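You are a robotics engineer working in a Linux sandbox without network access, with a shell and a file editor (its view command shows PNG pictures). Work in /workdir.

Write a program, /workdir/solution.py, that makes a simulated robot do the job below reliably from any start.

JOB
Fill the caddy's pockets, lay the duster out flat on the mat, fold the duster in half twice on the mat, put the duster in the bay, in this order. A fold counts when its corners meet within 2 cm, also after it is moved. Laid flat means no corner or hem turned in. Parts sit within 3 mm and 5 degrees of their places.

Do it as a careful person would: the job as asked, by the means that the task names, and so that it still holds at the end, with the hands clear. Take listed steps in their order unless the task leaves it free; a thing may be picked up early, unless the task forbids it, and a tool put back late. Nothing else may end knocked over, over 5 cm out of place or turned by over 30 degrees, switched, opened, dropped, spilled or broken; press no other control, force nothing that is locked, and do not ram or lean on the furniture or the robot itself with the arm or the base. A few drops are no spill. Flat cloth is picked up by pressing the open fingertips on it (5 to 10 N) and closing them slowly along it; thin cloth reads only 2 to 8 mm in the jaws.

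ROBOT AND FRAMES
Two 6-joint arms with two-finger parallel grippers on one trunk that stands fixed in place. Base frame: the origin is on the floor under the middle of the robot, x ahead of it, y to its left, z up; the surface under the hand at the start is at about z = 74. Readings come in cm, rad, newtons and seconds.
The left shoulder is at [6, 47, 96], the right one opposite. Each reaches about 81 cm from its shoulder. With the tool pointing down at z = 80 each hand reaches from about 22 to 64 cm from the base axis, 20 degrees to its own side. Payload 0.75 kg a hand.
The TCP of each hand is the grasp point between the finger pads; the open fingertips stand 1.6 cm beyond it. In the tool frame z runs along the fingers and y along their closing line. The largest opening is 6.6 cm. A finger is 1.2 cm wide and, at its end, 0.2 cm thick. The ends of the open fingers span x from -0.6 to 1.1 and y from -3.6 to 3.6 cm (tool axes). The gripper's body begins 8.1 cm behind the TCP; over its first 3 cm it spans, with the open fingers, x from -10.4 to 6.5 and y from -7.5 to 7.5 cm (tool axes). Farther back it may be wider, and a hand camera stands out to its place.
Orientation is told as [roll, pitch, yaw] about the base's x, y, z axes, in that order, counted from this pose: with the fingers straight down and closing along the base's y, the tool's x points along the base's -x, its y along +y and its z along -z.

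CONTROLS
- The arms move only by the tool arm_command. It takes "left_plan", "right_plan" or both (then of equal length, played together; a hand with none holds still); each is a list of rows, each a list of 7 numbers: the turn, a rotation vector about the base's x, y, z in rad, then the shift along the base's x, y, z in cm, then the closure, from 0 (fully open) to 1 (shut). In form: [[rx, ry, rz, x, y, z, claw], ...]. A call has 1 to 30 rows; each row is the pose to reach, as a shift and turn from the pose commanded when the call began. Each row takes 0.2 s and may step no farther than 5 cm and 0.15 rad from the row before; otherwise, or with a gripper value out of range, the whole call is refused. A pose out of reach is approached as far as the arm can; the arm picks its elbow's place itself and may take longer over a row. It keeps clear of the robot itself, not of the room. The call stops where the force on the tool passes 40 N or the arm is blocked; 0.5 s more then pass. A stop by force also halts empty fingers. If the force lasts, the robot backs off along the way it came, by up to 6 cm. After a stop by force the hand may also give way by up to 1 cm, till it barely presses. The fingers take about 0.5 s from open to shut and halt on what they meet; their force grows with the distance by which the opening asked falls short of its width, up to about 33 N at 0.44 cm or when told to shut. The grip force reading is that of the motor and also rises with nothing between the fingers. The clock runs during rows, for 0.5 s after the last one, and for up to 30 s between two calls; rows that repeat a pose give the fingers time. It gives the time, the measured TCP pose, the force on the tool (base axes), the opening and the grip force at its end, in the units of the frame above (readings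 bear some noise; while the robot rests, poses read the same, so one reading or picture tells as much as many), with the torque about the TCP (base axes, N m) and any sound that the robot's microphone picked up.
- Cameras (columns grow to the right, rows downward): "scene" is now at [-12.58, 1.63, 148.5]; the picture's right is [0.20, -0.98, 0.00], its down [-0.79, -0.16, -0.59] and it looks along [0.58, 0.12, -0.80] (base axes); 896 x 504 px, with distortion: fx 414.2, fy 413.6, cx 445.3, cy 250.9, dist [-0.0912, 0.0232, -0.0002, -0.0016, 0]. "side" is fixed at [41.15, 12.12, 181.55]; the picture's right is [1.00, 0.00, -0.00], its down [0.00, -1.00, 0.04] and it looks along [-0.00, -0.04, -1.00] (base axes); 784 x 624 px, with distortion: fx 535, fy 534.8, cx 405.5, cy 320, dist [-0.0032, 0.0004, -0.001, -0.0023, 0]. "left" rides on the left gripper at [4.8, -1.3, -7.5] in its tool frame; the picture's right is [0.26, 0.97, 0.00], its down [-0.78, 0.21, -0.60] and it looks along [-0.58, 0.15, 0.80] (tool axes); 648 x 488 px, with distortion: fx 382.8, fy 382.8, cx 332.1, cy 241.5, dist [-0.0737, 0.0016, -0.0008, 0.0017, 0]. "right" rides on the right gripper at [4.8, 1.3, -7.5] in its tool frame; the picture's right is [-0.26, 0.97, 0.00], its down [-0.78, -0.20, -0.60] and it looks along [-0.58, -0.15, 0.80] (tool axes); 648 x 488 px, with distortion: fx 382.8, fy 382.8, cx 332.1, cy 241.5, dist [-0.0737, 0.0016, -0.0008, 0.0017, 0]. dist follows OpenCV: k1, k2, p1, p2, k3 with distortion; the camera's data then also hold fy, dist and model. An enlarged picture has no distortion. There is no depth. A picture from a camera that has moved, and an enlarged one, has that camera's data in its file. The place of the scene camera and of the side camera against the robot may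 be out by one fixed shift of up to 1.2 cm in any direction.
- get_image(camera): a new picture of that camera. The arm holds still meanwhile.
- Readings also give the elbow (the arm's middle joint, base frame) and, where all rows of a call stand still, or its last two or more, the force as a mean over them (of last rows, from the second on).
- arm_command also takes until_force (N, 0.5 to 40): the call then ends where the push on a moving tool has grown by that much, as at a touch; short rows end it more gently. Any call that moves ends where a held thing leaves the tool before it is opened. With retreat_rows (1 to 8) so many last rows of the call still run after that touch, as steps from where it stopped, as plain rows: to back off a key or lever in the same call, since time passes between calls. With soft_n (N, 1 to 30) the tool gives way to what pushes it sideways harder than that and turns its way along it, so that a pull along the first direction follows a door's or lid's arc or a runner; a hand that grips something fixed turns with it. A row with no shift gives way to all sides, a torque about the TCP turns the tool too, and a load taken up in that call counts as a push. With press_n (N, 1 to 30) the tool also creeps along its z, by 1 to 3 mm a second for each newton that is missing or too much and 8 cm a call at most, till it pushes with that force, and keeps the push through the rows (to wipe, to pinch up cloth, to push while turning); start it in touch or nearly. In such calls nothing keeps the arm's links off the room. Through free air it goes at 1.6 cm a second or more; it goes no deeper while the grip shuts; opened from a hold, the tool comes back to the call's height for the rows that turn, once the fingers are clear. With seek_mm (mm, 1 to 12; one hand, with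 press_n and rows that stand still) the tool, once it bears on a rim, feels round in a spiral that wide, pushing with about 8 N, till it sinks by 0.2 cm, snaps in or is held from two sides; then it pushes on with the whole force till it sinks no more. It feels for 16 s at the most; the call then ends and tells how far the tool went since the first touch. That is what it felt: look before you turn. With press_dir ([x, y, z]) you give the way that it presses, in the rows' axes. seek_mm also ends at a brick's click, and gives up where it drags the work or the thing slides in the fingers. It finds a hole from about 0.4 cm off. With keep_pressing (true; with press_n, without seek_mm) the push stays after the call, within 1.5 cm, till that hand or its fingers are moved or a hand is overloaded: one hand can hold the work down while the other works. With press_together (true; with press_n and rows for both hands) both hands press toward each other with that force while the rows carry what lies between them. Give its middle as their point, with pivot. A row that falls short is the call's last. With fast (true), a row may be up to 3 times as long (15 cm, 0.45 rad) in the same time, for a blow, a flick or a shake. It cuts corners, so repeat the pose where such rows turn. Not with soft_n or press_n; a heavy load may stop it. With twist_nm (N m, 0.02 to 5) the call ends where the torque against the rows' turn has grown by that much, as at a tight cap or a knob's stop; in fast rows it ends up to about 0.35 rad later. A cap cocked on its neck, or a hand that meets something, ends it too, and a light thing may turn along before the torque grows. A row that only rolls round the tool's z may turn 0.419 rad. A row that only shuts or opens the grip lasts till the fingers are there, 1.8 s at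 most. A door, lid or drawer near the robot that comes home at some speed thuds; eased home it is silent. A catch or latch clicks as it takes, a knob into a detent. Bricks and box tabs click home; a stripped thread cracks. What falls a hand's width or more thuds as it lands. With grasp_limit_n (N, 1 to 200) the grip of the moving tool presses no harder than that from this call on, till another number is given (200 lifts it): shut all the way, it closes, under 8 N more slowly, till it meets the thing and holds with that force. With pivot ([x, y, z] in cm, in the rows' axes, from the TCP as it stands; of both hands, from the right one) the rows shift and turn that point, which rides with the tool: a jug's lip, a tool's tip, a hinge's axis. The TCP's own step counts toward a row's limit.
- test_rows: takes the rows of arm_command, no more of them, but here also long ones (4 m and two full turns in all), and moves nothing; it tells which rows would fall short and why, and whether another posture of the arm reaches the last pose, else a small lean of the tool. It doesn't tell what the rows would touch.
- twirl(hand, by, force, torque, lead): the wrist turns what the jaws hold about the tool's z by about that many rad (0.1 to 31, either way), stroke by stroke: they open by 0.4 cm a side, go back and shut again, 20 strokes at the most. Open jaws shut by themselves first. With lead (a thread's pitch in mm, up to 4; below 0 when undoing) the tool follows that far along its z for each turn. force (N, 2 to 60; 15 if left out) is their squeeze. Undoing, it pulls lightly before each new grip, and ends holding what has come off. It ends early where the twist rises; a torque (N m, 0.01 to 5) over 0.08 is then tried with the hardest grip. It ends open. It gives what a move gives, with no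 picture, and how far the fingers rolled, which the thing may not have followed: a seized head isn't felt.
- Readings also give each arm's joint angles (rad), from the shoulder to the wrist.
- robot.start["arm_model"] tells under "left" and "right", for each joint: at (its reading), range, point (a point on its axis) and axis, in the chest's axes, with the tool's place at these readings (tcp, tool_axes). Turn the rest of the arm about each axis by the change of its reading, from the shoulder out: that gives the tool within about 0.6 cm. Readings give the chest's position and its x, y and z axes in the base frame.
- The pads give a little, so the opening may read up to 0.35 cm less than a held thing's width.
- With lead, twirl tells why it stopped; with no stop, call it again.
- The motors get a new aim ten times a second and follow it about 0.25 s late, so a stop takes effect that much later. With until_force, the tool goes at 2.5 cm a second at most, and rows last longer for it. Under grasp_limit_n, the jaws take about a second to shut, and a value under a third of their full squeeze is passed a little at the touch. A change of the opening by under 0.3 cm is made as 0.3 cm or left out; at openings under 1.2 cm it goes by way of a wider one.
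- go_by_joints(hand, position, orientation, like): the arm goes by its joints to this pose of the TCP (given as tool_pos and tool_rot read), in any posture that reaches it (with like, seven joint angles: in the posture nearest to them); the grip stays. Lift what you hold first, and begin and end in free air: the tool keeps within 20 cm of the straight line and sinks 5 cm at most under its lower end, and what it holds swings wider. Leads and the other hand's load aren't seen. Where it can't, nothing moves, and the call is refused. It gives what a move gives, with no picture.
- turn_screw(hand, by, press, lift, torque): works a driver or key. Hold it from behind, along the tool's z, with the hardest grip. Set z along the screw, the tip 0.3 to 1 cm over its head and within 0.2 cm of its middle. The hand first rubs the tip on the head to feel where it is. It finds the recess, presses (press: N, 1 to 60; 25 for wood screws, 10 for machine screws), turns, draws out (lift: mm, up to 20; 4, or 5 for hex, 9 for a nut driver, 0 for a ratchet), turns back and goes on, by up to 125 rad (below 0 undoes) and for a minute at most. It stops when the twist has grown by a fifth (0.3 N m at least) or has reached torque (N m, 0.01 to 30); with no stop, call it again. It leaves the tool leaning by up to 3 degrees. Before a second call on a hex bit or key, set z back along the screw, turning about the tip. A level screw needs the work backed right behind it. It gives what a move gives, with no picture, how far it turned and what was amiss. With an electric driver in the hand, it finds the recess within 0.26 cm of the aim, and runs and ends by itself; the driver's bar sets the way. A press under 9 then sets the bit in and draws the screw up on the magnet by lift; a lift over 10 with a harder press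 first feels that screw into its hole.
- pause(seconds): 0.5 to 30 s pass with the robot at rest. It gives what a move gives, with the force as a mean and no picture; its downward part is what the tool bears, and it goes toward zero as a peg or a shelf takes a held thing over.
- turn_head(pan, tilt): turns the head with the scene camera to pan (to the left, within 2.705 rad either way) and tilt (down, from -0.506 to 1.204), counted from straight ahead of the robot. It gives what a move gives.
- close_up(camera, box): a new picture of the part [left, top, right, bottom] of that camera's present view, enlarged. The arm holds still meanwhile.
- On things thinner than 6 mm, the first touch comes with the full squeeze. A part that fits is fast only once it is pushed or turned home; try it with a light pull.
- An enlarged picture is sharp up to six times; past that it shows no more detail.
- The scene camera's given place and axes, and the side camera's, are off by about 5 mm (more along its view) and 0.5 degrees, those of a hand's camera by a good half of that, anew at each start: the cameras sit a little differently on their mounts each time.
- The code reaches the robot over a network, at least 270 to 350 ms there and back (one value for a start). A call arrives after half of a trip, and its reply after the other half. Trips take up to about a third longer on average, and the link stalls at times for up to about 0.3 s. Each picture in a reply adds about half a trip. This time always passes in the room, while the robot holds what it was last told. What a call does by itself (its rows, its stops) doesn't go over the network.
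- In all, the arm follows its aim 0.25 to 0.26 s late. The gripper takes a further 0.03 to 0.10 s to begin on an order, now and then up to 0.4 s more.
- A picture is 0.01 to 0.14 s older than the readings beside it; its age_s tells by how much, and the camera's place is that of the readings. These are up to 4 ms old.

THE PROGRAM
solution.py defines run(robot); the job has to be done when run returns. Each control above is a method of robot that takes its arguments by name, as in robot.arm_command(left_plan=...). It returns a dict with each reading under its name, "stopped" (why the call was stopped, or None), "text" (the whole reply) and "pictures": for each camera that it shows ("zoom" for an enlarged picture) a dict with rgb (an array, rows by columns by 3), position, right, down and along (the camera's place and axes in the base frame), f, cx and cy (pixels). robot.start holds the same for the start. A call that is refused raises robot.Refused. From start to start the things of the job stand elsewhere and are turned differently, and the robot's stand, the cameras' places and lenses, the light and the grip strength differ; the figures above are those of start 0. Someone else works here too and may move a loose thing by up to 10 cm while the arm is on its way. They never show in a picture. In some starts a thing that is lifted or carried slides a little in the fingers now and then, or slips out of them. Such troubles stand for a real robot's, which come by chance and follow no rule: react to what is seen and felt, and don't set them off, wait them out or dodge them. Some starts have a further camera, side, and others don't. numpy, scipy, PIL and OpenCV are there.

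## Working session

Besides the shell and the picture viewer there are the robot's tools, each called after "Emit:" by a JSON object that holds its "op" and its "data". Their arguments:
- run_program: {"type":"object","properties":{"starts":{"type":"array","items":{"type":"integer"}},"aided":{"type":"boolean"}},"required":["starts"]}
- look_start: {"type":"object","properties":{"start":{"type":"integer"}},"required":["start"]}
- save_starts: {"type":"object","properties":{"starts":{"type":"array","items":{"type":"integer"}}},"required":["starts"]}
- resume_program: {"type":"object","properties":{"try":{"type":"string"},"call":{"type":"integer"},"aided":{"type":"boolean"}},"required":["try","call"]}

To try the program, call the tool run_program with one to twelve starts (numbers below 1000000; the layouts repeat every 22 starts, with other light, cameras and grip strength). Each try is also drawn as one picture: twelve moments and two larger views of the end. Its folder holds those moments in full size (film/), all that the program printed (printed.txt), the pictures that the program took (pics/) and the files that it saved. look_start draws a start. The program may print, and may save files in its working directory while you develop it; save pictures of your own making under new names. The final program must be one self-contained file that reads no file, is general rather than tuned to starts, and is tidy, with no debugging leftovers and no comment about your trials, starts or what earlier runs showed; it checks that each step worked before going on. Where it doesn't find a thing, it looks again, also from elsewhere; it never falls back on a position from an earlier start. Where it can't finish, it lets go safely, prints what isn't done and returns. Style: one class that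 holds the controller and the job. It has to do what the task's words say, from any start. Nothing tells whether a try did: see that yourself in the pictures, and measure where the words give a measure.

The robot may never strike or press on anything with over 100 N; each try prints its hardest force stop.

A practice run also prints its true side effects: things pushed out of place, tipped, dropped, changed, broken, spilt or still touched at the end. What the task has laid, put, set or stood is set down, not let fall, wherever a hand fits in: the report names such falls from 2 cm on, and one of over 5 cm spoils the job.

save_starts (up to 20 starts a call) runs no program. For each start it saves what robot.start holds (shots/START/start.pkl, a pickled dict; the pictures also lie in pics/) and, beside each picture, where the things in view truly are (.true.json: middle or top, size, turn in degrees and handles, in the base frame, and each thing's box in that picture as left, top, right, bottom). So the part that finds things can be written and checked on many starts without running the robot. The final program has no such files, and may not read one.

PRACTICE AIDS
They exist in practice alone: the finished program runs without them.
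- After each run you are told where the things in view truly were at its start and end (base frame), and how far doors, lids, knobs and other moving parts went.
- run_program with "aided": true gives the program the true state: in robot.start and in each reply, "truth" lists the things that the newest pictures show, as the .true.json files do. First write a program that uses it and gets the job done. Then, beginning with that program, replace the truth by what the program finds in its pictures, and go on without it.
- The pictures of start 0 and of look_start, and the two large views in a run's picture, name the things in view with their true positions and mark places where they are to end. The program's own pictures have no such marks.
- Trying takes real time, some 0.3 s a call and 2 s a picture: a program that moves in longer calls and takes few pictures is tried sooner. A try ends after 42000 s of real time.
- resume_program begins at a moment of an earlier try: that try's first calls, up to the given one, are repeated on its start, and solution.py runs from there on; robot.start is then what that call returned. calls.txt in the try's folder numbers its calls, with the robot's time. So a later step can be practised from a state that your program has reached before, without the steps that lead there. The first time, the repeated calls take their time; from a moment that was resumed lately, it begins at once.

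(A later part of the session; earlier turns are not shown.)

```bash
cd /workdir; python3 - <<'E'
import json,glob
for s in range(26):
    T={}
    for f in glob.glob(f'shots/{s}/pics/*.true.json'):
        for t in json.load(open(f))['things']: T[t['name']]=t
    d=T['duster']
    c=T.get('service caddy',{})
    print(s,'mat',T['mat']['top'],T['mat']['size'],T['mat']['yaw'],'caddy',c.get('centre'),c.get('size'),c.get('yaw'),'bay',T['bay']['top'],'dus',d['centre'],d['lies_open'],d['top_z'])
    print('    ',' | '.join(f"{n.split()[-1]} {t['centre'][:2]}" for n,t in T.items() if n not in('mat','service caddy','bay','duster')), set(tuple(t['size']) for n,t in T.items() if n!='duster')-{(3.2,3.2,9.6),(4.2,2.6,6.8),(2.7,2.7,7.6),(4.6,3.2,3.6),(2.9,2.3,3.8),(2.5,2.5,3.6),(4.3,4.3,4.1),(37.,37.),(20.4,18.8),(21.4,33.6,2.4)})
E
```

```text
0 mat [49.6, 19.0, 74.0] [37.0, 37.0] -90.0 caddy [48.8, -27.5, 75.2] [21.4, 33.6, 2.4] -90.0 bay [55.6, -27.5, 74.4] dus [52.2, 37.5, 75.8] 0.27 79.7
     bottle [36.2, -11.3] | tester [55.9, -7.0] | torch [64.8, -9.5] | case [49.5, -1.9] | relay [32.9, -1.9] | switch [61.8, -1.7] | pot [48.3, -7.9] set()
1 mat [49.6, 14.0, 74.0] [37.0, 37.0] -90.0 caddy [48.8, -32.5, 75.2] [21.4, 33.6, 2.4] -90.0 bay [55.6, -32.5, 74.4] dus [46.2, 41.7, 75.7] 0.24 79.3
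     bottle [65.9, -10.8] | tester [49.2, -17.9] | torch [50.5, -6.4] | case [41.7, -13.3] | relay [34.7, -16.5] | switch [56.0, -7.5] | pot [43.7, -5.9] set()
2 mat [49.6, 14.0, 74.0] [37.0, 37.0] -90.0 caddy None None None bay [55.6, -32.5, 74.4] dus [45.1, 43.1, 75.9] 0.25 80.2
     bottle [43.2, -14.8] | tester [55.2, -12.6] | torch [62.9, -6.6] | case [34.3, -15.1] | relay [41.6, -9.1] | switch [48.8, -9.6] | pot [55.8, -5.5] set()
3 mat [49.6, 14.0, 74.0] [37.0, 37.0] -90.0 caddy None None None bay [55.6, -32.5, 74.4] dus [52.7, 37.3, 76.1] 0.24 79.9
     bottle [57.7, -6.5] | tester [34.4, -17.9] | torch [58.2, -14.6] | case [32.9, -11.2] | relay [40.9, -9.8] | switch [65.4, -13.9] | pot [45.6, -17.2] set()
4 mat [49.6, 14.0, 74.0] [37.0, 37.0] -90.0 caddy None None None bay [55.6, -32.5, 74.4] dus [52.9, 33.5, 76.0] 0.26 80.2
     bottle [60.0, -9.4] | tester [69.9, -15.8] | torch [29.7, -9.7] | case [57.0, -16.0] | relay [36.9, -7.0] | switch [49.6, -6.1] | pot [48.3, -12.8] set()
5 mat [49.6, 14.0, 74.0] [37.0, 37.0] -90.0 caddy None None None bay [55.6, -32.5, 74.4] dus [53.5, 36.7, 76.1] 0.22 80.3
     bottle [40.8, -6.6] | tester [60.6, -12.1] | torch [66.1, -11.8] | case [33.2, -13.5] | relay [58.1, -18.4] | switch [59.2, -5.6] | pot [47.3, -16.8] set()
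6 mat [44.6, 9.0, 74.0] [37.0, 37.0] -90.0 caddy None None None bay [50.6, -37.5, 74.4] dus [51.2, 34.7, 76.0] 0.24 80.4
     bottle [55.9, -19.0] | tester [63.9, -13.0] | torch [38.2, -18.5] | case [26.8, -19.7] | relay [34.0, -12.8] | switch [54.7, -10.7] | pot [44.7, -15.7] set()
7 mat [49.6, 9.0, 74.0] [37.0, 37.0] -90.0 caddy None None None bay [55.6, -37.5, 74.4] dus [53.2, 27.9, 76.1] 0.22 80.4
     bottle [59.5, -10.6] | tester [46.4, -14.8] | torch [38.8, -22.0] | case [52.8, -12.8] | relay [37.9, -13.3] | switch [64.7, -23.0] | pot [51.3, -21.6] set()
8 mat [44.6, 9.0, 74.0] [37.0, 37.0] -90.0 caddy [43.8, -37.5, 75.2] [21.4, 33.6, 2.4] -90.0 bay [50.6, -37.5, 74.4] dus [48.5, 27.8, 76.0] 0.21 80.8
     bottle [50.0, -10.5] | tester [63.9, -12.5] | torch [44.1, -19.7] | case [38.9, -22.4] | relay [38.3, -14.9] | switch [57.1, -19.7] | pot [50.4, -20.1] set()
9 mat [39.6, -6.0, 74.0] [37.0, 37.0] -90.0 caddy [38.8, -52.5, 75.2] [21.4, 33.6, 2.4] -90.0 bay [45.6, -52.5, 74.4] dus [39.4, 13.9, 75.5] 0.28 78.8
     bottle [56.5, -36.7] | tester [27.2, -33.4] | torch [35.5, -31.1] | case [42.3, -34.2] | relay [41.6, -25.8] | switch [48.1, -28.5] | pot [50.2, -36.2] | leaflet [74.3, -35.7] {(42.0, 19.3, 26.5)}
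10 mat [44.6, -11.0, 74.0] [37.0, 37.0] -90.0 caddy [43.8, -57.5, 75.2] [21.4, 33.6, 2.4] -90.0 bay [50.6, -57.5, 74.4] dus [38.5, 9.7, 75.9] 0.24 80.4
     bottle [61.5, -38.7] | tester [45.7, -34.6] | torch [37.1, -32.2] | case [31.1, -37.2] | relay [45.7, -40.9] | switch [55.4, -42.5] | pot [39.2, -42.2] set()
11 mat [44.6, -11.0, 74.0] [37.0, 37.0] -90.0 caddy [43.8, -57.5, 75.2] [21.4, 33.6, 2.4] -90.0 bay [50.6, -57.5, 74.4] dus [40.7, 12.4, 75.7] 0.23 78.9
     bottle [52.9, -33.0] | tester [62.5, -37.3] | torch [45.5, -42.7] | case [38.9, -41.5] | relay [36.7, -32.0] | switch [51.2, -42.2] | pot [28.0, -35.2] set()
12 mat [44.6, 9.0, 74.0] [37.0, 37.0] -90.0 caddy [43.8, -37.5, 75.2] [21.4, 33.6, 2.4] -90.0 bay [50.6, -37.5, 74.4] dus [49.3, 30.1, 75.7] 0.23 78.7
     bottle [30.0, -17.7] | tester [49.3, -16.9] | torch [58.8, -18.7] | case [30.2, -11.8] | relay [38.2, -14.1] | switch [33.9, -23.2] | pot [42.3, -21.2] set()
13 mat [44.6, -11.0, 74.0] [37.0, 37.0] -90.0 caddy [43.8, -57.5, 75.2] [21.4, 33.6, 2.4] -90.0 bay [50.6, -57.5, 74.4] dus [50.4, 15.9, 75.9] 0.24 79.4
     bottle [37.5, -38.2] | tester [43.2, -41.3] | torch [62.9, -43.1] | case [31.1, -31.7] | relay [45.8, -33.5] | switch [60.8, -34.4] | pot [27.8, -39.3] set()
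14 mat [39.6, 4.0, 74.0] [37.0, 37.0] -90.0 caddy [38.8, -42.5, 75.2] [21.4, 33.6, 2.4] -90.0 bay [45.6, -42.5, 74.4] dus [43.9, 25.0, 75.7] 0.2 78.8
     bottle [22.9, -17.9] | tester [35.0, -18.8] | torch [52.2, -17.6] | case [26.5, -24.2] | relay [56.8, -26.5] | switch [44.8, -15.5] | pot [35.6, -26.9] | leaflet [71.9, -21.0] {(42.0, 19.3, 26.5)}
15 mat [44.6, 9.0, 74.0] [37.0, 37.0] -90.0 caddy [43.8, -37.5, 75.2] [21.4, 33.6, 2.4] -90.0 bay [50.6, -37.5, 74.4] dus [48.0, 26.2, 75.6] 0.25 79.0
     bottle [55.0, -20.8] | tester [56.4, -13.2] | torch [46.7, -13.9] | case [29.2, -11.9] | relay [38.7, -11.1] | switch [26.9, -19.3] | pot [39.8, -20.1] | leaflet [80.1, -20.6] {(42.0, 19.3, 26.5)}
16 mat [39.6, -6.0, 74.0] [37.0, 37.0] -90.0 caddy [38.8, -52.5, 75.2] [21.4, 33.6, 2.4] -90.0 bay [45.6, -52.5, 74.4] dus [43.1, 17.9, 75.9] 0.24 80.2
     bottle [29.9, -28.0] | tester [24.9, -36.0] | torch [54.7, -33.1] | case [22.1, -28.8] | relay [42.2, -36.0] | switch [48.0, -27.8] | pot [41.6, -26.9] set()
17 mat [49.6, 14.0, 74.0] [37.0, 37.0] -90.0 caddy None None None bay [55.6, -32.5, 74.4] dus [51.5, 41.2, 76.0] 0.24 79.8
     bottle [49.8, -8.0] | tester [69.1, -14.2] | torch [55.1, -17.1] | case [32.1, -11.2] | relay [63.0, -13.0] | switch [56.7, -10.2] | pot [41.7, -12.6] set()
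18 mat [44.6, 9.0, 74.0] [37.0, 37.0] -90.0 caddy [43.8, -37.5, 75.2] [21.4, 33.6, 2.4] -90.0 bay [50.6, -37.5, 74.4] dus [47.1, 26.7, 75.6] 0.24 79.1
     bottle [61.0, -20.9] | tester [51.3, -20.0] | torch [30.4, -11.0] | case [46.3, -13.1] | relay [36.4, -11.1] | switch [37.4, -21.9] | pot [30.6, -22.2] set()
19 mat [39.6, -6.0, 74.0] [37.0, 37.0] -90.0 caddy [38.8, -52.5, 75.2] [21.4, 33.6, 2.4] -90.0 bay [45.6, -52.5, 74.4] dus [42.5, 11.9, 75.8] 0.27 80.3
     bottle [48.2, -26.8] | tester [58.1, -34.8] | torch [25.1, -37.3] | case [26.7, -26.5] | relay [32.0, -32.7] | switch [25.8, -32.1] | pot [40.0, -33.8] | leaflet [73.1, -24.1] {(42.0, 19.3, 26.5)}
20 mat [44.6, 9.0, 74.0] [37.0, 37.0] -90.0 caddy None None None bay [50.6, -37.5, 74.4] dus [51.0, 28.9, 76.1] 0.24 80.9
     bottle [53.8, -12.9] | tester [36.6, -14.3] | torch [50.1, -21.1] | case [46.2, -12.3] | relay [27.3, -18.3] | switch [43.3, -20.8] | pot [28.1, -10.7] set()
21 mat [44.6, 9.0, 74.0] [37.0, 37.0] -90.0 caddy None None None bay [50.6, -37.5, 74.4] dus [53.6, 32.6, 75.6] 0.24 78.9
     bottle [60.4, -12.6] | tester [52.0, -18.9] | torch [48.1, -12.0] | case [32.3, -18.5] | relay [38.4, -14.4] | switch [40.2, -21.8] | pot [31.6, -11.0] set()
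22 mat [49.6, 19.0, 74.0] [37.0, 37.0] -90.0 caddy None None None bay [55.6, -27.5, 74.4] dus [52.2, 37.5, 75.8] 0.27 79.7
     bottle [36.2, -11.3] | tester [55.9, -7.0] | torch [64.8, -9.5] | case [49.5, -1.9] | relay [32.9, -1.9] | switch [61.8, -1.7] | pot [48.3, -7.9] set()
23 mat [49.6, 14.0, 74.0] [37.0, 37.0] -90.0 caddy [48.8, -32.5, 75.2] [21.4, 33.6, 2.4] -90.0 bay [55.6, -32.5, 74.4] dus [46.2, 41.7, 75.7] 0.24 79.3
     bottle [65.9, -10.8] | tester [49.2, -17.9] | torch [50.5, -6.4] | case [41.7, -13.3] | relay [34.7, -16.5] | switch [56.0, -7.5] | pot [43.7, -5.9] set()
24 mat [49.6, 14.0, 74.0] [37.0, 37.0] -90.0 caddy [48.8, -32.5, 75.2] [21.4, 33.6, 2.4] -90.0 bay [55.6, -32.5, 74.4] dus [45.1, 43.1, 75.9] 0.25 80.2
     bottle [43.2, -14.8] | tester [55.2, -12.6] | torch [62.9, -6.6] | case [34.3, -15.1] | relay [41.6, -9.1] | switch [48.8, -9.6] | pot [55.8, -5.5] set()
25 mat [49.6, 14.0, 74.0] [37.0, 37.0] -90.0 caddy None None None bay [55.6, -32.5, 74.4] dus [52.7, 37.3, 76.1] 0.24 79.9
     bottle [57.7, -6.5] | tester [34.4, -17.9] | torch [58.2, -14.6] | case [32.9, -11.2] | relay [40.9, -9.8] | switch [65.4, -13.9] | pot [45.6, -17.2] set()
```

```bash
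cd /workdir; cat > solution.py <<'E'
import time, os, numpy as np
def run(robot):
    print(os.getcwd(), os.listdir('.'))
    print([a for a in dir(robot) if not a.startswith('_')])
    print(robot.start.get('truth'))
    def call(name, **k):
        t=time.time(); r=getattr(robot,name)(**k)
        print('>>',name,'real %.1f'%(time.time()-t),'pics',{c:p['rgb'].shape for c,p in r.get('pictures',{}).items()},list(r.keys()))
        print(r['text'])
        return r
    r=call('arm_command',left_plan=[[0,0,0,-1*i,3*i,0,0] for i in range(1,11)],right_plan=[[0,0,0,0,-4.5*i,0,0] for i in range(1,11)])
    print(r.get('truth'))
    r=call('get_image',camera='scene')
    r=call('close_up',camera='scene',box=[430,20,630,170])
    r=call('close_up',camera='scene',box=[480,160,700,335])
    r=call('close_up',camera='side',box=[340,340,560,570])
    r=call('close_up',camera='side',box=[390,90,540,260])
    print({k:v for k,v in r['pictures']['zoom'].items() if k!='rgb'})
    r=call('test_rows',right_plan=[[0,0,0,16,70,-20,0]])
    r=call('pause',seconds=5)
E
```

```text
(no output)
```

Emit:
{"op": "run_program", "data": {"starts": [0], "aided": true}}

```text
start 0: the program ran to its end; ended at 12 s after 8 calls; force stops 0; side effects: none; picture: runs/003_start0/film.png
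truly, at the start (base frame, cm): lens cleaner bottle middle [36.2, -11.3, 78.8], turned 108.0 degrees; pocket line tester middle [55.9, -7.0, 77.4], turned 114.0 degrees; pocket torch middle [64.8, -9.5, 77.8], turned 106.0 degrees; fuse case middle [49.5, -1.9, 75.8], turned -173.0 degrees; spare lock relay middle [32.9, -1.9, 75.9], turned -49.0 degrees; spare push switch middle [61.8, -1.7, 75.8], turned -48.0 degrees; small screw pot middle [48.3, -7.9, 76.0], turned -175.0 degrees; duster middle [52.2, 37.5, 75.8], its own corners [[54.3, 45.8, 74.1], [52.8, 37.3, 74.1], [42.3, 27.7, 74.1], [60.6, 35.2, 74.1]], 27% lying open; mat top [49.6, 19.0, 74.0], turned -90.0 degrees; bay top [55.6, -27.5, 74.4], turned -90.0 degrees; service caddy middle [48.8, -27.5, 75.2], turned -90.0 degrees
truly, at the end (base frame, cm): lens cleaner bottle middle [36.2, -11.3, 78.8], turned 108.0 degrees; pocket line tester middle [55.9, -7.0, 77.4], turned 114.0 degrees; pocket torch middle [64.8, -9.5, 77.8], turned 106.0 degrees; fuse case middle [49.5, -1.9, 75.8], turned -173.0 degrees; spare lock relay middle [32.9, -1.9, 75.9], turned -49.0 degrees; spare push switch middle [61.8, -1.7, 75.8], turned -48.0 degrees; small screw pot middle [48.3, -7.9, 76.0], turned -175.0 degrees; duster middle [52.2, 37.5, 75.8], its own corners [[54.3, 45.8, 74.1], [52.8, 37.3, 74.1], [42.3, 27.7, 74.1], [60.6, 35.2, 74.1]], 27% lying open; mat top [49.6, 19.0, 74.0], turned -90.0 degrees; bay top [55.6, -27.5, 74.4], turned -90.0 degrees; service caddy middle [48.8, -27.5, 75.2], turned -90.0 degrees
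, 'pictures']
taken
>> close_up real 1.3 pics {'zoom': (506, 896, 3)} ['stopped', 'text', '3.14 times; it has an f, cx and cy of its own', 'truth', 'pictures']
3.14 times; it has an f, cx and cy of its own
>> close_up real 1.4 pics {'zoom': (506, 896, 3)} ['stopped', 'text', '2.77 times; it has an f, cx and cy of its own', 'truth', 'pictures']
2.77 times; it has an f, cx and cy of its own
>> close_up real 1.4 pics {'zoom': (630, 784, 3)} ['stopped', 'text', '2.73 times; it has an f, cx and cy of its own', 'truth', 'pictures']
2.73 times; it has an f, cx and cy of its own
>> close_up real 1.4 pics {'zoom': (630, 784, 3)} ['stopped', 'text', '3.70 times; it has an f, cx and cy of its own', 'truth', 'pictures']
3.70 times; it has an f, cx and cy of its own
{'position': array([ 41.15,  12.12, 181.55]), 'right': array([ 1.e+00,  0.e+00, -2.e-04]), 'down': array([ 0.    , -0.9991,  0.0413]), 'along': array([-2.000e-04, -4.130e-02, -9.991e-01]), 'f': 1979.9, 'cx': 170.9, 'cy': 851.8, 'age_s': 0.098}
>> test_rows real 0.6 pics {} ['stopped', 'text', 'right hand would fall short', 'truth', 'pictures']
right hand would fall short: row 1 (row 1: the arm is stretched; short by 17.8 cm and 0.0 rad; no clear posture reaches the last pose from here)
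>> pause real 5.2 pics {} ['stopped', 'text', 't', 'left_tool_pos', 'left_tool_rot', 'left_wrist_force', 'left_mean force', 'left_torque', 'left_opening', 'left_grasp_force', 'left_joint angles', 'left_elbow', 'right_tool_pos', 'right_tool_rot', 'right_wrist_force', 'right_mean force', 'right_torque', 'right_opening', 'right_grasp_force', 'right_joint angles', 'right_elbow', 'chest position', 'chest axes', 'head pan, tilt', 'truth', 'pictures']
t: 11.6
left_tool_pos: [32.94, 57.17, 100.06]
left_tool_rot: [-0.007, 0.016, -0.002]
left_wrist_force: [2.0, 0.0, -0.3]
left_mean force: [2.18, 0.68, -0.05]
left_torque: [0.04, -0.08, 0.0]
left_opening: 6.59
left_grasp_force: 0.0
left_joint angles: [-0.361, -0.201, 0.0, 1.991, 0.0, 1.367, -0.365]
left_elbow: [5.9, 47.01, 126.6]
right_tool_pos: [33.33, -55.63, 101.88]
right_tool_rot: [0.009, 0.009, 0.003]
right_wrist_force: [-1.4, -0.8, -0.9]
right_mean force: [-1.98, 0.71, -0.99]
right_torque: [0.02, -0.05, -0.04]
right_opening: 6.59
right_grasp_force: 0.0
right_joint angles: [-0.309, -0.22, 0.0, 1.95, 0.005, 1.426, -0.314]
right_elbow: [5.3, -46.79, 126.6]
chest position: [0.01, 0.01, 96.0]
chest axes: [[1.0, 0.0, 0.0], [0.0, 1.0, 0.0], [0.0, 0.0, 1.0]]
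head pan, tilt: [0.197, 0.934]
```

```bash
cd /workdir; find runs -type f | head -50; head -c 5000 runs/003_start0/printed.txt | cut -c1-700; cat runs/003_start0/calls.txt
```

```text
runs/003_start0/film/01_0s.png
runs/003_start0/film/02_3s.png
runs/003_start0/film/08_12s.png
runs/003_start0/film/09_12s.png
runs/003_start0/film/06_12s.png
runs/003_start0/film/10_12s.png
runs/003_start0/film/05_3s.png
runs/003_start0/film/07_12s.png
runs/003_start0/film/00_0s.png
runs/003_start0/film/03_3s.png
runs/003_start0/film/04_3s.png
runs/003_start0/film/11_12s.png
runs/003_start0/calls.txt
runs/003_start0/solution.py
runs/003_start0/printed.txt
runs/003_start0/pics/004_zoom.png
runs/003_start0/pics/000_scene.png
runs/003_start0/pics/003_zoom.json
runs/003_start0/pics/005_zoom.png
runs/003_start0/pics/000_left.json
runs/003_start0/pics/000_left.png
runs/003_start0/pics/002_scene.png
runs/003_start0/pics/000_scene.json
runs/003_start0/pics/000_right.png
runs/003_start0/pics/006_zoom.json
runs/003_start0/pics/006_zoom.png
runs/003_start0/pics/004_zoom.json
runs/003_start0/pics/002_scene.json
runs/003_start0/pics/000_side.json
runs/003_start0/pics/003_zoom.png
runs/003_start0/pics/005_zoom.json
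runs/003_start0/pics/000_right.json
runs/003_start0/pics/000_side.png
runs/003_start0/film.png
/workdir/runs/003_start0 ['.link', 'solution.py', 'printed.txt', 'pics']
['Refused', 'start']
[{'name': 'lens cleaner bottle', 'centre': [36.2, -11.3, 78.8], 'size': [3.2, 3.2, 9.6], 'yaw': 108.0, 'tilt': 0, 'foot_top_z': [74.0, 83.6]}, {'name': 'pocket line tester', 'centre': [55.9, -7.0, 77.4], 'size': [4.2, 2.6, 6.8], 'yaw': 114.0, 'tilt': 0, 'foot_top_z': [74.0, 80.8]}, {'name': 'pocket torch', 'centre': [64.8, -9.5, 77.8], 'size': [2.7, 2.7, 7.6], 'yaw': 106.0, 'tilt': 0, 'foot_top_z': [74.0, 81.6]}, {'name': 'fuse case', 'centre': [49.5, -1.9, 75.8], 'size': [4.6, 3.2, 3.6], 'yaw': -173.0, 'tilt': 0, 'foot_top_z': [74.0, 77.6]}, {'name': 'spare lock relay', 'centre': [32.9, -1.9, 75.9], 'size': [2.9, 2.3, 3.8], 'yaw': -49.0, 'tilt': 0, 'foot_top_z': [74.0, 77.8]}, {'name': 'spa
>> arm_command real 3.1 pics {} ['stopped', 'text', 't', 'left_tool_pos', 'left_tool_rot', 'left_wrist_force', 'left_torque', 'left_opening', 'left_grasp_force', 'left_joint angles', 'left_elbow', 'right_tool_pos', 'right_tool_rot', 'right_wrist_force', 'right_torque', 'right_opening', 'right_grasp_force', 'right_joint angles', 'right_elbow', "left joints allow a turn about the tool's z of", "right joints allow a turn about the tool's z of", 'chest position', 'chest axes', 'head pan, tilt', 'truth', 'pictures']
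t: 2.7
left_tool_pos: [33.04, 57.18, 100.04]
left_tool_rot: [-0.005, 0.014, -0.001]
left_wrist_force: [3.3, 1.5, -0.3]
left_torque: [0.01, -0.08, -0.01]
left_opening: 6.59
left_grasp_force: 0.0
left_joint angles: [-0.361, -0.199, 0.0, 1.99, 0.0, 1.367, -0.363]
left_elbow: [5.9, 47.01, 126.6]
right_tool_pos: [33.15, -55.52, 101.8]
right_tool_rot: [0.011, 0.011, 0.003]
right_wrist_force: [-3.2, 0.5, -2.1]
right_torque: [0.01, -0.09, -0.02]
right_opening: 6.59
right_grasp_force: 0.0
right_joint angles: [-0.309, -0.223, 0.0, 1.957, 0.007, 1.424, -0.314]
right_elbow: [5.19, -46.71, 126.62]
left joints allow a turn about the tool's z of: [2.618, -3.316]
right joints allow a turn about the tool's z of: [3.316, -2.618]
chest position: [0.01, 0.01, 96.0]
chest axes: [[1.0, 0.0, 0.0], [0.0, 1.0, 0.0], [0.0, 0.0, 1.0]]
head pan, tilt: [0.197, 0.934]
[{'name': 'lens cleaner bottle', 'centre': [36.2, -11.3, 78.8], 'size': [3.2, 3.2, 9.6], 'yaw': 108.0, 'tilt': 0, 'foot_top_z': [74.0, 83.6]}, {'name': 'pocket line tester', 'centre': [55.9, -7.0, 77.4], 'size': [4.2, 2.6, 6.8], 'yaw': 114.0, 'tilt': 0, 'foot_top_z': [74.0, 80.8]}, {'name': 'pocket torch', 'centre': [64.8, -9.5, 77.8], 'size': [2.7, 2.7, 7.6], 'yaw': 106.0, 'tilt': 0, 'foot_top_z': [74.0, 81.6]}, {'name': 'fuse case', 'centre': [49.5, -1.9, 75.8], 'size': [4.6, 3.2, 3.6], 'yaw': -173.0, 'tilt': 0, 'foot_top_z': [74.0, 77.6]}, {'name': 'spare lock relay', 'centre': [32.9, -1.9, 75.9], 'size': [2.9, 2.3, 3.8], 'yaw': -49.0, 'tilt': 0, 'foot_top_z': [74.0, 77.8]}, {'name': 'spa
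>> get_image real 1.5 pics {'scene': (504, 896, 3)} ['stopped', 'text', 'taken', 'truth', 'pictures']
taken
>> close_up real 1.3 pics {'zoom': (506, 896, 3)} ['stopped', 'text', '3.14 times; it has an f, cx and cy of its own', 'truth', 'pictures']
3.14 times; it has an f, cx and cy of its own
>> close_up real 1.4 pics {'zoom': (506, 896, 3)} ['stopped', 'text', '2.77 times; it has an f, cx and cy of its own', 'truth', 'pictures']
2.77 times; it has an f, cx an
1 2.7 s arm_command
2 3.0 s get_image
3 3.5 s close_up
4 4.1 s close_up
5 4.6 s close_up
6 5.2 s close_up
7 5.7 s test_rows
8 11.6 s pause
```

View /workdir/runs/003_start0/pics/003_zoom.png

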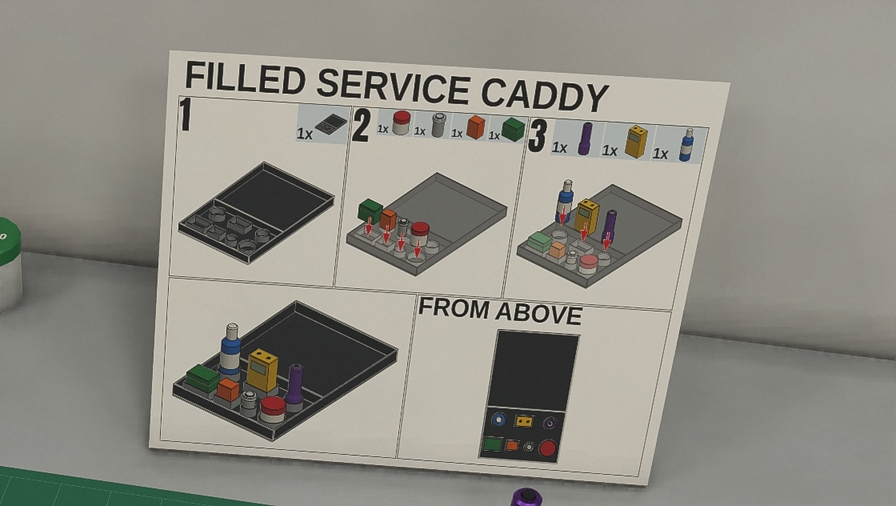

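View /workdir/runs/003_start0/pics/004_zoom.png

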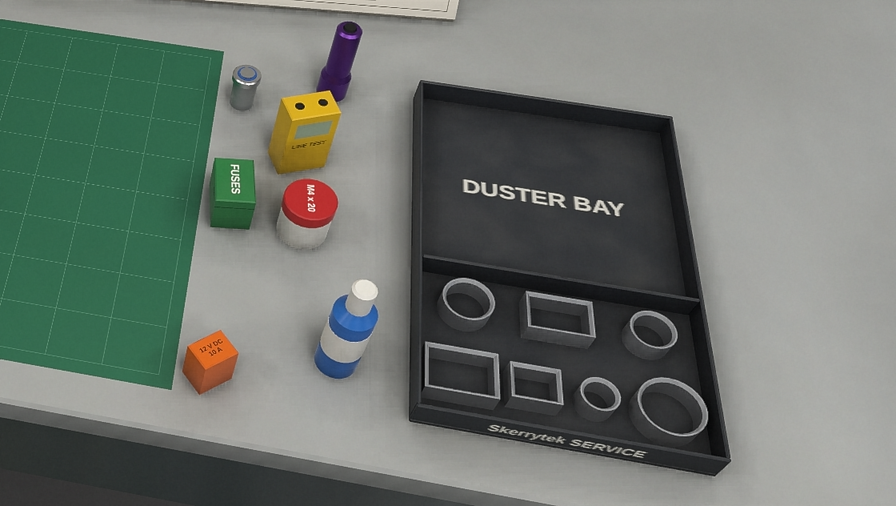

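View /workdir/runs/003_start0/pics/005_zoom.png

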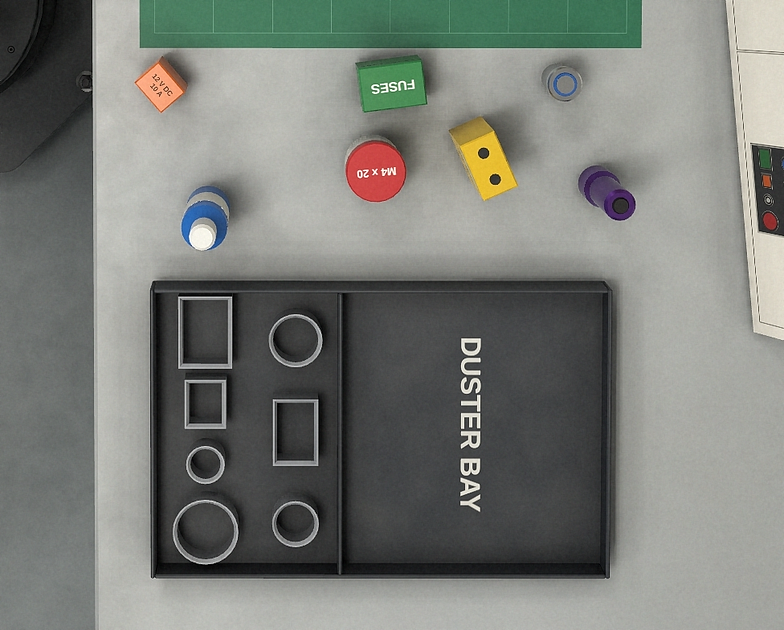

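View /workdir/runs/003_start0/pics/006_zoom.png

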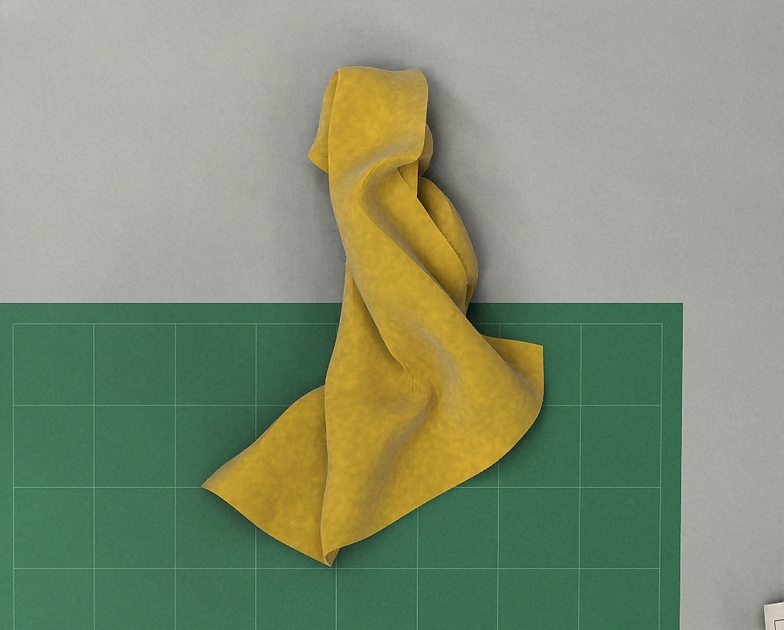

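View /workdir/runs/003_start0/film.png

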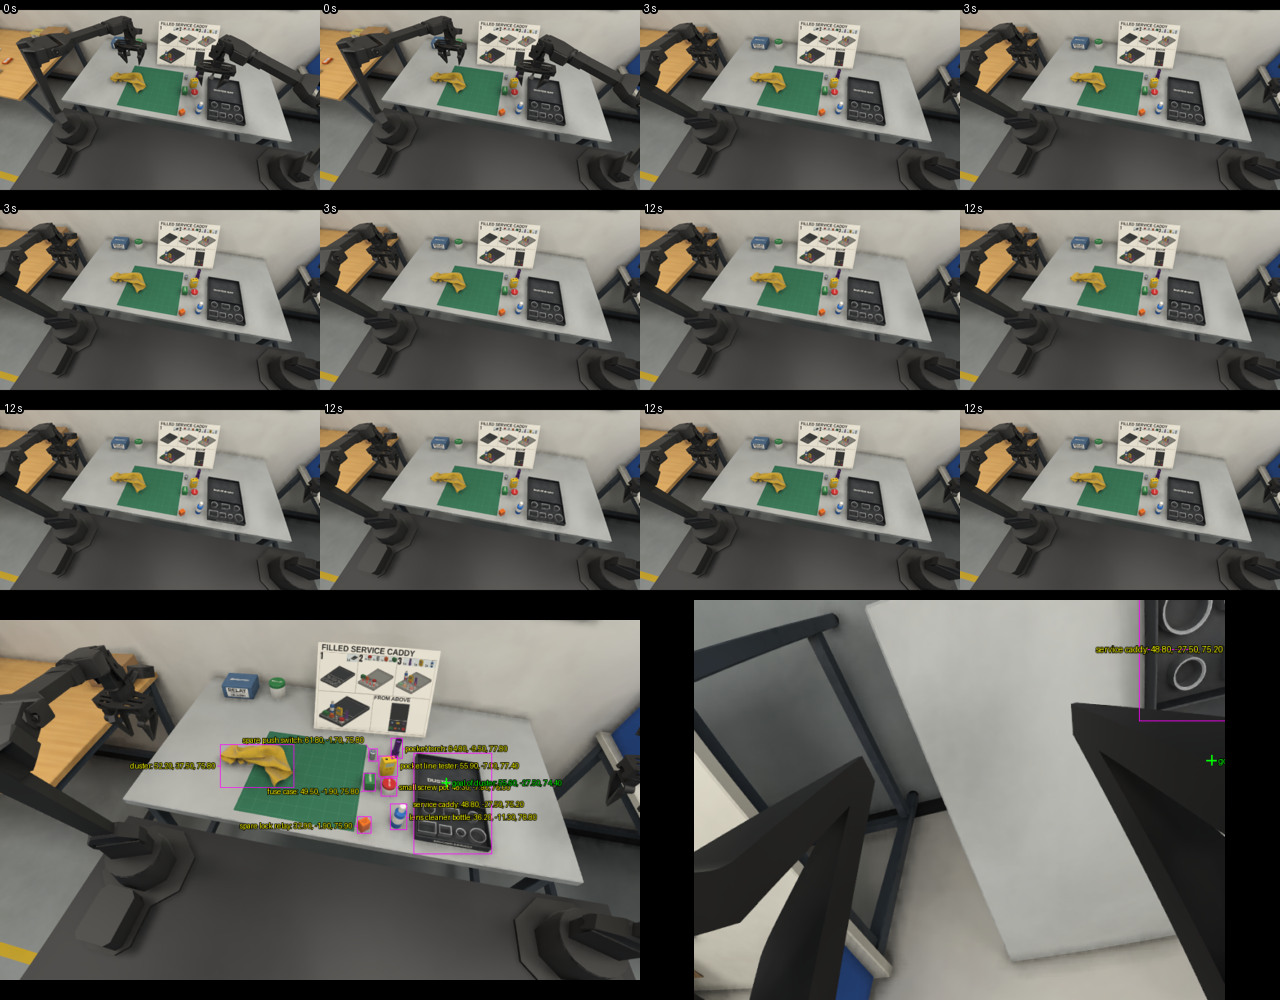

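```bash
mkdir -p /workdir/dev; cd /workdir; cat > dev/lib.py <<'E'
import time, pickle, numpy as np, cv2
from scipy.spatial.transform import Rotation as Rot, Slerp
np.set_printoptions(precision=2, suppress=True, linewidth=200)
R0=np.diag([-1.,1,-1])
SH={'left':np.array([6,47,96.]),'right':np.array([6,-47,96.])}
def rv(v): return Rot.from_rotvec(v).as_matrix()
def lg(R): return Rot.from_matrix(R).as_rotvec()
def tool(yaw=0,tilt=0,az=None):
    """yaw of the tool, then leaning so that fingers point toward azimuth az"""
    az=yaw if az is None else az
    return rv(tilt*np.array([np.sin(az),-np.cos(az),0]))@rv([0,0,yaw])@R0
def rad_az(h,p): return np.arctan2(p[1]-SH[h][1],p[0]-SH[h][0])
def need_tilt(h,p,lim=58.5):
    az=rad_az(h,p)
    for t in np.arange(0,1.4,0.02):
        w=np.array(p)-20*tool(az,t)[:,2]
        if np.linalg.norm(w-SH[h])<lim: return t
    return None
class Dev:
    def __init__(s,robot):
        s.r=robot; s.last=None; s.n=0; s.log=[]; s.t0=time.time(); s.truth={}
        st=robot.start
        s.take(st)
        if s.last is None: s.call('pause',seconds=0.5)
        s.cmd={h:s.pose(h) for h in SH}
        s.claw={h:(1. if s.last[h+'_grasp_force']>5 else max(0,1-s.last[h+'_opening']/6.59)) for h in SH}
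    def take(s,r):
        if 'left_tool_pos' in r: s.last=r
        for t in r.get('truth') or []: s.truth[t['name']]=t
    def call(s,name,**k):
        r=getattr(s.r,name)(**k); s.n+=1; s.take(r); return r
    def pose(s,h):
        return np.array(s.last[h+'_tool_pos']),Rot.from_euler('xyz',s.last[h+'_tool_rot']).as_matrix()@R0
    def show(s,tag,*hs):
        L=s.last
        print(f"[{s.n}] t={L['t']} real={time.time()-s.t0:.0f} {tag}",*(f"{h[0]}: p={s.pose(h)[0]} e={s.pose(h)[0]-s.cmd[h][0]} F={L[h+'_wrist_force']} o={L[h+'_opening']} g={L[h+'_grasp_force']}" for h in hs),L['stopped'] or '',flush=True)
    def path(s,paths,speed=20.,wspeed=0.7,hold=0,minrows=1,**kw):
        """paths: {hand:[(p,R,claw),...]} same number of waypoints"""
        hs=list(paths); cur={h:(s.cmd[h][0],s.cmd[h][1],s.claw[h]) for h in hs}; seq={h:[] for h in hs}
        for i in range(len(paths[hs[0]])):
            n=minrows; nx={}
            for h in hs:
                p,R,c=(list(paths[h][i])+[None,None])[:3]
                nx[h]=(cur[h][0] if p is None else np.array(p,float),cur[h][1] if R is None else R,cur[h][2] if c is None else c)
                n=max(n,np.linalg.norm(nx[h][0]-cur[h][0])/(speed*.2),np.linalg.norm(lg(nx[h][1]@cur[h][1].T))/(wspeed*.2))
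            n=int(np.ceil(n-1e-6))
            for h in hs:
                a,b=cur[h],nx[h]; w=lg(b[1]@a[1].T)
                for k in range(1,n+1):
                    u=k/n; seq[h].append((a[0]+u*(b[0]-a[0]),rv(u*w)@a[1],a[2]+u*(b[2]-a[2])))
            cur=nx
        for h in hs: seq[h]+=[seq[h][-1]]*hold
        N=len(seq[hs[0]])
        for i in range(0,N,30):
            k={h+'_plan':[[*map(float,lg(R@s.cmd[h][1].T)),*map(float,p-s.cmd[h][0]),float(np.clip(c,0,1))] for p,R,c in seq[h][i:i+30]] for h in hs}
            r=s.call('arm_command',**k,**kw)
            for h in hs:
                p,R,c=seq[h][min(N,i+30)-1]; s.cmd[h]=(p,R); s.claw[h]=c
                if r['stopped'] or 'press_n' in kw or 'soft_n' in kw: s.cmd[h]=s.pose(h)
            if r['stopped']: break
        return r
    def go(s,h,p=None,R=None,c=None,**kw): return s.path({h:[(p,R,c)]},**kw)
    def settle(s,h,p,R,n=1):
        for i in range(n):
            m,M=s.pose(h); s.go(h,s.cmd[h][0]+(p-m),R@M.T@s.cmd[h][1])
    def pic(s,cam,box=None,tag=None):
        r=s.call('get_image',camera=cam) if box is None else s.call('close_up',camera=cam,box=[int(b) for b in box])
        P=r['pictures'][cam if box is None else 'zoom']
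        s.log.append(dict(n=s.n,cam=cam,tag=tag,pic={k:v for k,v in P.items() if k!='rgb'},read={k:v for k,v in s.last.items() if k not in('pictures','text')},truth=dict(s.truth),cmd=dict(s.cmd)))
        pickle.dump(s.log,open('log.pkl','wb'))
        return P
    def look(s,cam,c,half,tag=None):
        P=s.full[cam]; u=project(P,np.array([c],float))[0]; d=(np.array(c)-P['position'])@P['along']; r=half*P['f']/d
        H,W=P['rgb'].shape[:2]
        return s.pic(cam,[max(0,u[0]-r*1.25),max(0,u[1]-r),min(W,u[0]+r*1.25),min(H,u[1]+r)],tag)
    def dus(s,tag=''):
        d=s.truth['duster']; print('   duster',tag,{k:v for k,v in d.items() if k not in('name','corners','box')},flush=True); return np.array(d['own_corners'])
def project(P,X):
    d=np.asarray(X,float)-P['position']; z=d@P['along']; x=d@P['right']/z; y=d@P['down']/z
    if 'dist' in P:
        k1,k2,p1,p2,k3=P['dist']; r2=x*x+y*y; g=1+k1*r2+k2*r2*r2+k3*r2**3
        x,y=x*g+2*p1*x*y+p2*(r2+2*x*x),y*g+p1*(r2+2*y*y)+2*p2*x*y
    return np.stack([P['f']*x+P['cx'],P.get('fy',P['f'])*y+P['cy']],-1)
E
cat > dev/sheet.py <<'E'
import sys,glob,cv2,numpy as np,os
def sheet(files,out,cols=4,w=380):
    ims=[]
    for f in files:
        im=cv2.imread(f); h=int(w*0.8); sc=min(w/im.shape[1],h/im.shape[0])
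        im=cv2.resize(im,None,fx=sc,fy=sc,interpolation=cv2.INTER_AREA); c=np.zeros((h,w,3),np.uint8); c[:im.shape[0],:im.shape[1]]=im[:h,:w]
        cv2.putText(c,os.path.basename(f)[:-4],(4,16),0,0.5,(0,0,255),1,cv2.LINE_AA); ims.append(c)
    while len(ims)%cols: ims.append(np.zeros_like(ims[0]))
    cv2.imwrite(out,np.vstack([np.hstack(ims[i:i+cols]) for i in range(0,len(ims),cols)]))
if __name__=='__main__':
    run=sorted(glob.glob(f'/workdir/runs/{sys.argv[1]}*'))[-1] if sys.argv[1]!='last' else sorted(glob.glob('/workdir/runs/*'))[-1]
    lo,hi=(int(sys.argv[2]),int(sys.argv[3])) if len(sys.argv)>3 else (1,9999)
    cols=int(sys.argv[4]) if len(sys.argv)>4 else 4
    fs=[f for f in sorted(glob.glob(run+'/pics/*.png')) if lo<=int(os.path.basename(f).split('_')[0])<=hi]
    sheet(fs,'/workdir/v/s.png',cols,1500//cols); print(run,len(fs))
E
cat > solution.py <<'E'
import sys; sys.path.insert(0,'/workdir/dev')
from lib import *
def run(robot):
    d=Dev(robot); d.full=robot.start['pictures']
    C=d.dus(); A=C[2]
    L='left'
    d.path({L:[([A[0]+1.2,A[1]+1,82],tool(0.5),0.45)],'right':[([33,-55,101],None,0)]}); d.show('above',L)
    d.pic(L)
    r=d.go(L,[A[0]+1.2,A[1]+1,73],until_force=6,speed=8); d.show('touch',L); print(r['text'])
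    d.pic(L)
    r=d.go(L,c=1,minrows=8,press_n=7); d.show('pinch',L); print(r['text'])
    d.pic(L)
    d.go(L,d.cmd[L][0]+[0,0,8]); d.show('lift',L)
    d.pic(L); d.dus()
    d.go(L,[45,25,120],tool(0,0.6)); d.show('high',L)
    d.look('scene',[45,25,98],28); d.dus()
    d.call('pause',seconds=2); d.show('pause',L)
    d.look('scene',[45,25,98],28); d.dus()
    d.path({L:[([45,40,112],None),([45,5,80],tool(-0.3)),([45,3,77],tool(-0.3))]},speed=12); d.show('laid',L)
    d.look('side',[45,22,74],25); d.dus()
    d.look('scene',[45,22,74],22)
E
```

```text
(no output)
```

Emit:
{"op": "run_program", "data": {"starts": [0], "aided": true}}

```text
start 0: the program ran to its end; ended at 34 s after 15 calls; force stops 0; side effects: sk cloth is still touched; picture: runs/004_start0/film.png
truly, at the start (base frame, cm): lens cleaner bottle middle [36.2, -11.3, 78.8], turned 108.0 degrees; pocket line tester middle [55.9, -7.0, 77.4], turned 114.0 degrees; pocket torch middle [64.8, -9.5, 77.8], turned 106.0 degrees; fuse case middle [49.5, -1.9, 75.8], turned -173.0 degrees; spare lock relay middle [32.9, -1.9, 75.9], turned -49.0 degrees; spare push switch middle [61.8, -1.7, 75.8], turned -48.0 degrees; small screw pot middle [48.3, -7.9, 76.0], turned -175.0 degrees; duster middle [52.2, 37.5, 75.8], its own corners [[54.3, 45.8, 74.1], [52.8, 37.3, 74.1], [42.3, 27.7, 74.1], [60.6, 35.2, 74.1]], 27% lying open; mat top [49.6, 19.0, 74.0], turned -90.0 degrees; bay top [55.6, -27.5, 74.4], turned -90.0 degrees; service caddy middle [48.8, -27.5, 75.2], turned -90.0 degrees
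truly, at the end (base frame, cm): lens cleaner bottle middle [36.2, -11.3, 78.8], turned 108.0 degrees; pocket line tester middle [55.9, -7.0, 77.4], turned 114.0 degrees; pocket torch middle [64.8, -9.5, 77.8], turned 106.0 degrees; fuse case middle [49.5, -1.9, 75.8], turned -173.0 degrees; spare lock relay middle [32.9, -1.9, 75.9], turned -49.0 degrees; spare push switch middle [61.8, -1.7, 75.8], turned -48.0 degrees; small screw pot middle [48.3, -7.9, 76.0], turned -175.0 degrees; duster middle [49.6, 17.5, 75.3], its own corners [[51.5, 33.0, 74.2], [45.7, 21.7, 74.1], [43.2, 3.9, 76.0], [44.1, 22.4, 74.1]], 40% lying open; mat top [49.6, 19.0, 74.0], turned -90.0 degrees; bay top [55.6, -27.5, 74.4], turned -90.0 degrees; service caddy middle [48.8, -27.5, 75.2], turned -90.0 degrees; leaflet middle [84.0, 1.3, 87.3], turned -85.0 degrees
ght_elbow: [4.6, -46.59, 126.6]
left joints allow a turn about the tool's z of: [4.014, -2.094]
chest position: [0.0, 0.01, 96.0]
chest axes: [[1.0, 0.0, 0.0001], [0.0, 1.0, 0.0001], [-0.0001, -0.0001, 1.0]]
head pan, tilt: [0.197, 0.934]
stopped in row 6 (left hand): the force on the tool changed by as much as was asked; the commanded pose now lies on the row's line, as far along as the tool got
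[5] t=16.5 real=51 pinch l: p=[43.76 28.45 75.68] e=[0. 0. 0.] F=[-0.8, -0.5, 8.3] o=0.26 g=14.3 
t: 16.5
left_tool_pos: [43.76, 28.45, 75.68]
left_tool_rot: [-0.019, -0.021, 0.496]
left_wrist_force: [-0.8, -0.5, 8.3]
left_mean force: [-0.89, -0.02, 8.96]
left_torque: [-0.08, -0.03, -0.03]
left_opening: 0.26
left_grasp_force: 14.3
left_joint angles: [0.459, 0.578, 0.0, 1.827, -0.009, 0.709, 0.96]
left_elbow: [25.2, 37.51, 117.9]
right_tool_pos: [32.71, -54.9, 101.47]
right_tool_rot: [0.011, 0.011, 0.005]
right_wrist_force: [1.2, -0.4, 0.3]
right_mean force: [0.42, -0.03, 0.11]
right_torque: [-0.01, 0.01, 0.0]
right_opening: 6.59
right_grasp_force: 0.1
right_joint angles: [-0.293, -0.243, 0.0, 1.984, 0.007, 1.414, -0.3]
right_elbow: [4.6, -46.59, 126.6]
left joints allow a turn about the tool's z of: [4.014, -2.094]
chest position: [0.0, -0.0, 96.0]
chest axes: [[1.0, 0.0, 0.0001], [0.0, 1.0, 0.0001], [-0.0001, -0.0001, 1.0]]
head pan, tilt: [0.197, 0.934]
[7] t=18.3 real=60 lift l: p=[43.06 28.73 82.11] e=[-0.7   0.28 -1.57] F=[-0.2, -1.1, -2.1] o=0.26 g=13.9 
   duster  {'centre': [51.1, 36.9, 76.8], 'top_z': 82.1, 'own_corners': [[54.3, 45.8, 74.1], [51.7, 36.9, 74.1], [41.4, 28.0, 81.8], [59.7, 33.4, 74.1]], 'lies_open': 0.25}
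[9] t=21.9 real=72 high l: p=[ 45.36  25.08 118.79] e=[ 0.36  0.08 -1.21] F=[-0.9, 1.5, -3.2] o=0.26 g=13.9 
   duster  {'centre': [48.4, 24.9, 101.3], 'top_z': 120.0, 'own_corners': [[47.7, 26.1, 82.2], [46.6, 21.7, 95.9], [44.1, 25.3, 117.8], [45.0, 25.7, 93.8]], 'lies_open': 0.12}
[11] t=25.2 real=83 pause l: p=[ 45.35  25.05 118.96] e=[ 0.35  0.05 -1.04] F=[-2.5, 1.6, -2.4] o=0.26 g=13.8 
   duster  {'centre': [48.3, 24.5, 101.3], 'top_z': 120.1, 'own_corners': [[48.2, 25.4, 82.2], [46.1, 21.2, 96.0], [44.1, 25.3, 117.8], [44.5, 25.0, 93.9]], 'lies_open': 0.12}
[13] t=32.6 real=109 laid l: p=[44.85  3.57 76.25] e=[-0.15  0.57 -0.75] F=[-4.7, 6.8, 2.1] o=0.26 g=14.1 
   duster  {'centre': [49.6, 17.5, 75.3], 'top_z': 78.3, 'own_corners': [[51.5, 33.0, 74.2], [45.7, 21.7, 74.1], [43.2, 3.9, 76.0], [44.1, 22.4, 74.1]], 'lies_open': 0.4}
```

```bash
cd /workdir; R=$(ls -d runs/* | tail -1); grep -v -E "^(right|chest|head|left_(joint|elbow|torque)|left joints)" $R/printed.txt; python3 dev/sheet.py last
```

```text
   duster  {'centre': [52.2, 37.5, 75.8], 'top_z': 79.7, 'own_corners': [[54.3, 45.8, 74.1], [52.8, 37.3, 74.1], [42.3, 27.7, 74.1], [60.6, 35.2, 74.1]], 'lies_open': 0.27}
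[1] t=3.1 real=3 above l: p=[43.45 28.64 82.52] e=[-0.05 -0.06  0.52] F=[0.9, 0.0, 1.4] o=3.62 g=0.0 
[3] t=7.8 real=12 touch l: p=[43.44 28.67 75.62] e=[0. 0. 0.] F=[-0.2, -0.7, 4.3] o=3.62 g=0.0 stopped in row 6 (left hand): the force on the tool changed by as much as was asked; the commanded pose now lies on the row's line, as far along as the tool got
t: 7.8
left_tool_pos: [43.44, 28.67, 75.62]
left_tool_rot: [-0.007, -0.016, 0.498]
left_wrist_force: [-0.2, -0.7, 4.3]
left_opening: 3.62
left_grasp_force: 0.0
stopped in row 6 (left hand): the force on the tool changed by as much as was asked; the commanded pose now lies on the row's line, as far along as the tool got
[5] t=16.5 real=51 pinch l: p=[43.76 28.45 75.68] e=[0. 0. 0.] F=[-0.8, -0.5, 8.3] o=0.26 g=14.3 
t: 16.5
left_tool_pos: [43.76, 28.45, 75.68]
left_tool_rot: [-0.019, -0.021, 0.496]
left_wrist_force: [-0.8, -0.5, 8.3]
left_mean force: [-0.89, -0.02, 8.96]
left_opening: 0.26
left_grasp_force: 14.3
[7] t=18.3 real=60 lift l: p=[43.06 28.73 82.11] e=[-0.7   0.28 -1.57] F=[-0.2, -1.1, -2.1] o=0.26 g=13.9 
   duster  {'centre': [51.1, 36.9, 76.8], 'top_z': 82.1, 'own_corners': [[54.3, 45.8, 74.1], [51.7, 36.9, 74.1], [41.4, 28.0, 81.8], [59.7, 33.4, 74.1]], 'lies_open': 0.25}
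[9] t=21.9 real=72 high l: p=[ 45.36  25.08 118.79] e=[ 0.36  0.08 -1.21] F=[-0.9, 1.5, -3.2] o=0.26 g=13.9 
   duster  {'centre': [48.4, 24.9, 101.3], 'top_z': 120.0, 'own_corners': [[47.7, 26.1, 82.2], [46.6, 21.7, 95.9], [44.1, 25.3, 117.8], [45.0, 25.7, 93.8]], 'lies_open': 0.12}
[11] t=25.2 real=83 pause l: p=[ 45.35  25.05 118.96] e=[ 0.35  0.05 -1.04] F=[-2.5, 1.6, -2.4] o=0.26 g=13.8 
   duster  {'centre': [48.3, 24.5, 101.3], 'top_z': 120.1, 'own_corners': [[48.2, 25.4, 82.2], [46.1, 21.2, 96.0], [44.1, 25.3, 117.8], [44.5, 25.0, 93.9]], 'lies_open': 0.12}
[13] t=32.6 real=109 laid l: p=[44.85  3.57 76.25] e=[-0.15  0.57 -0.75] F=[-4.7, 6.8, 2.1] o=0.26 g=14.1 
   duster  {'centre': [49.6, 17.5, 75.3], 'top_z': 78.3, 'own_corners': [[51.5, 33.0, 74.2], [45.7, 21.7, 74.1], [43.2, 3.9, 76.0], [44.1, 22.4, 74.1]], 'lies_open': 0.4}
/workdir/runs/004_start0 8
```

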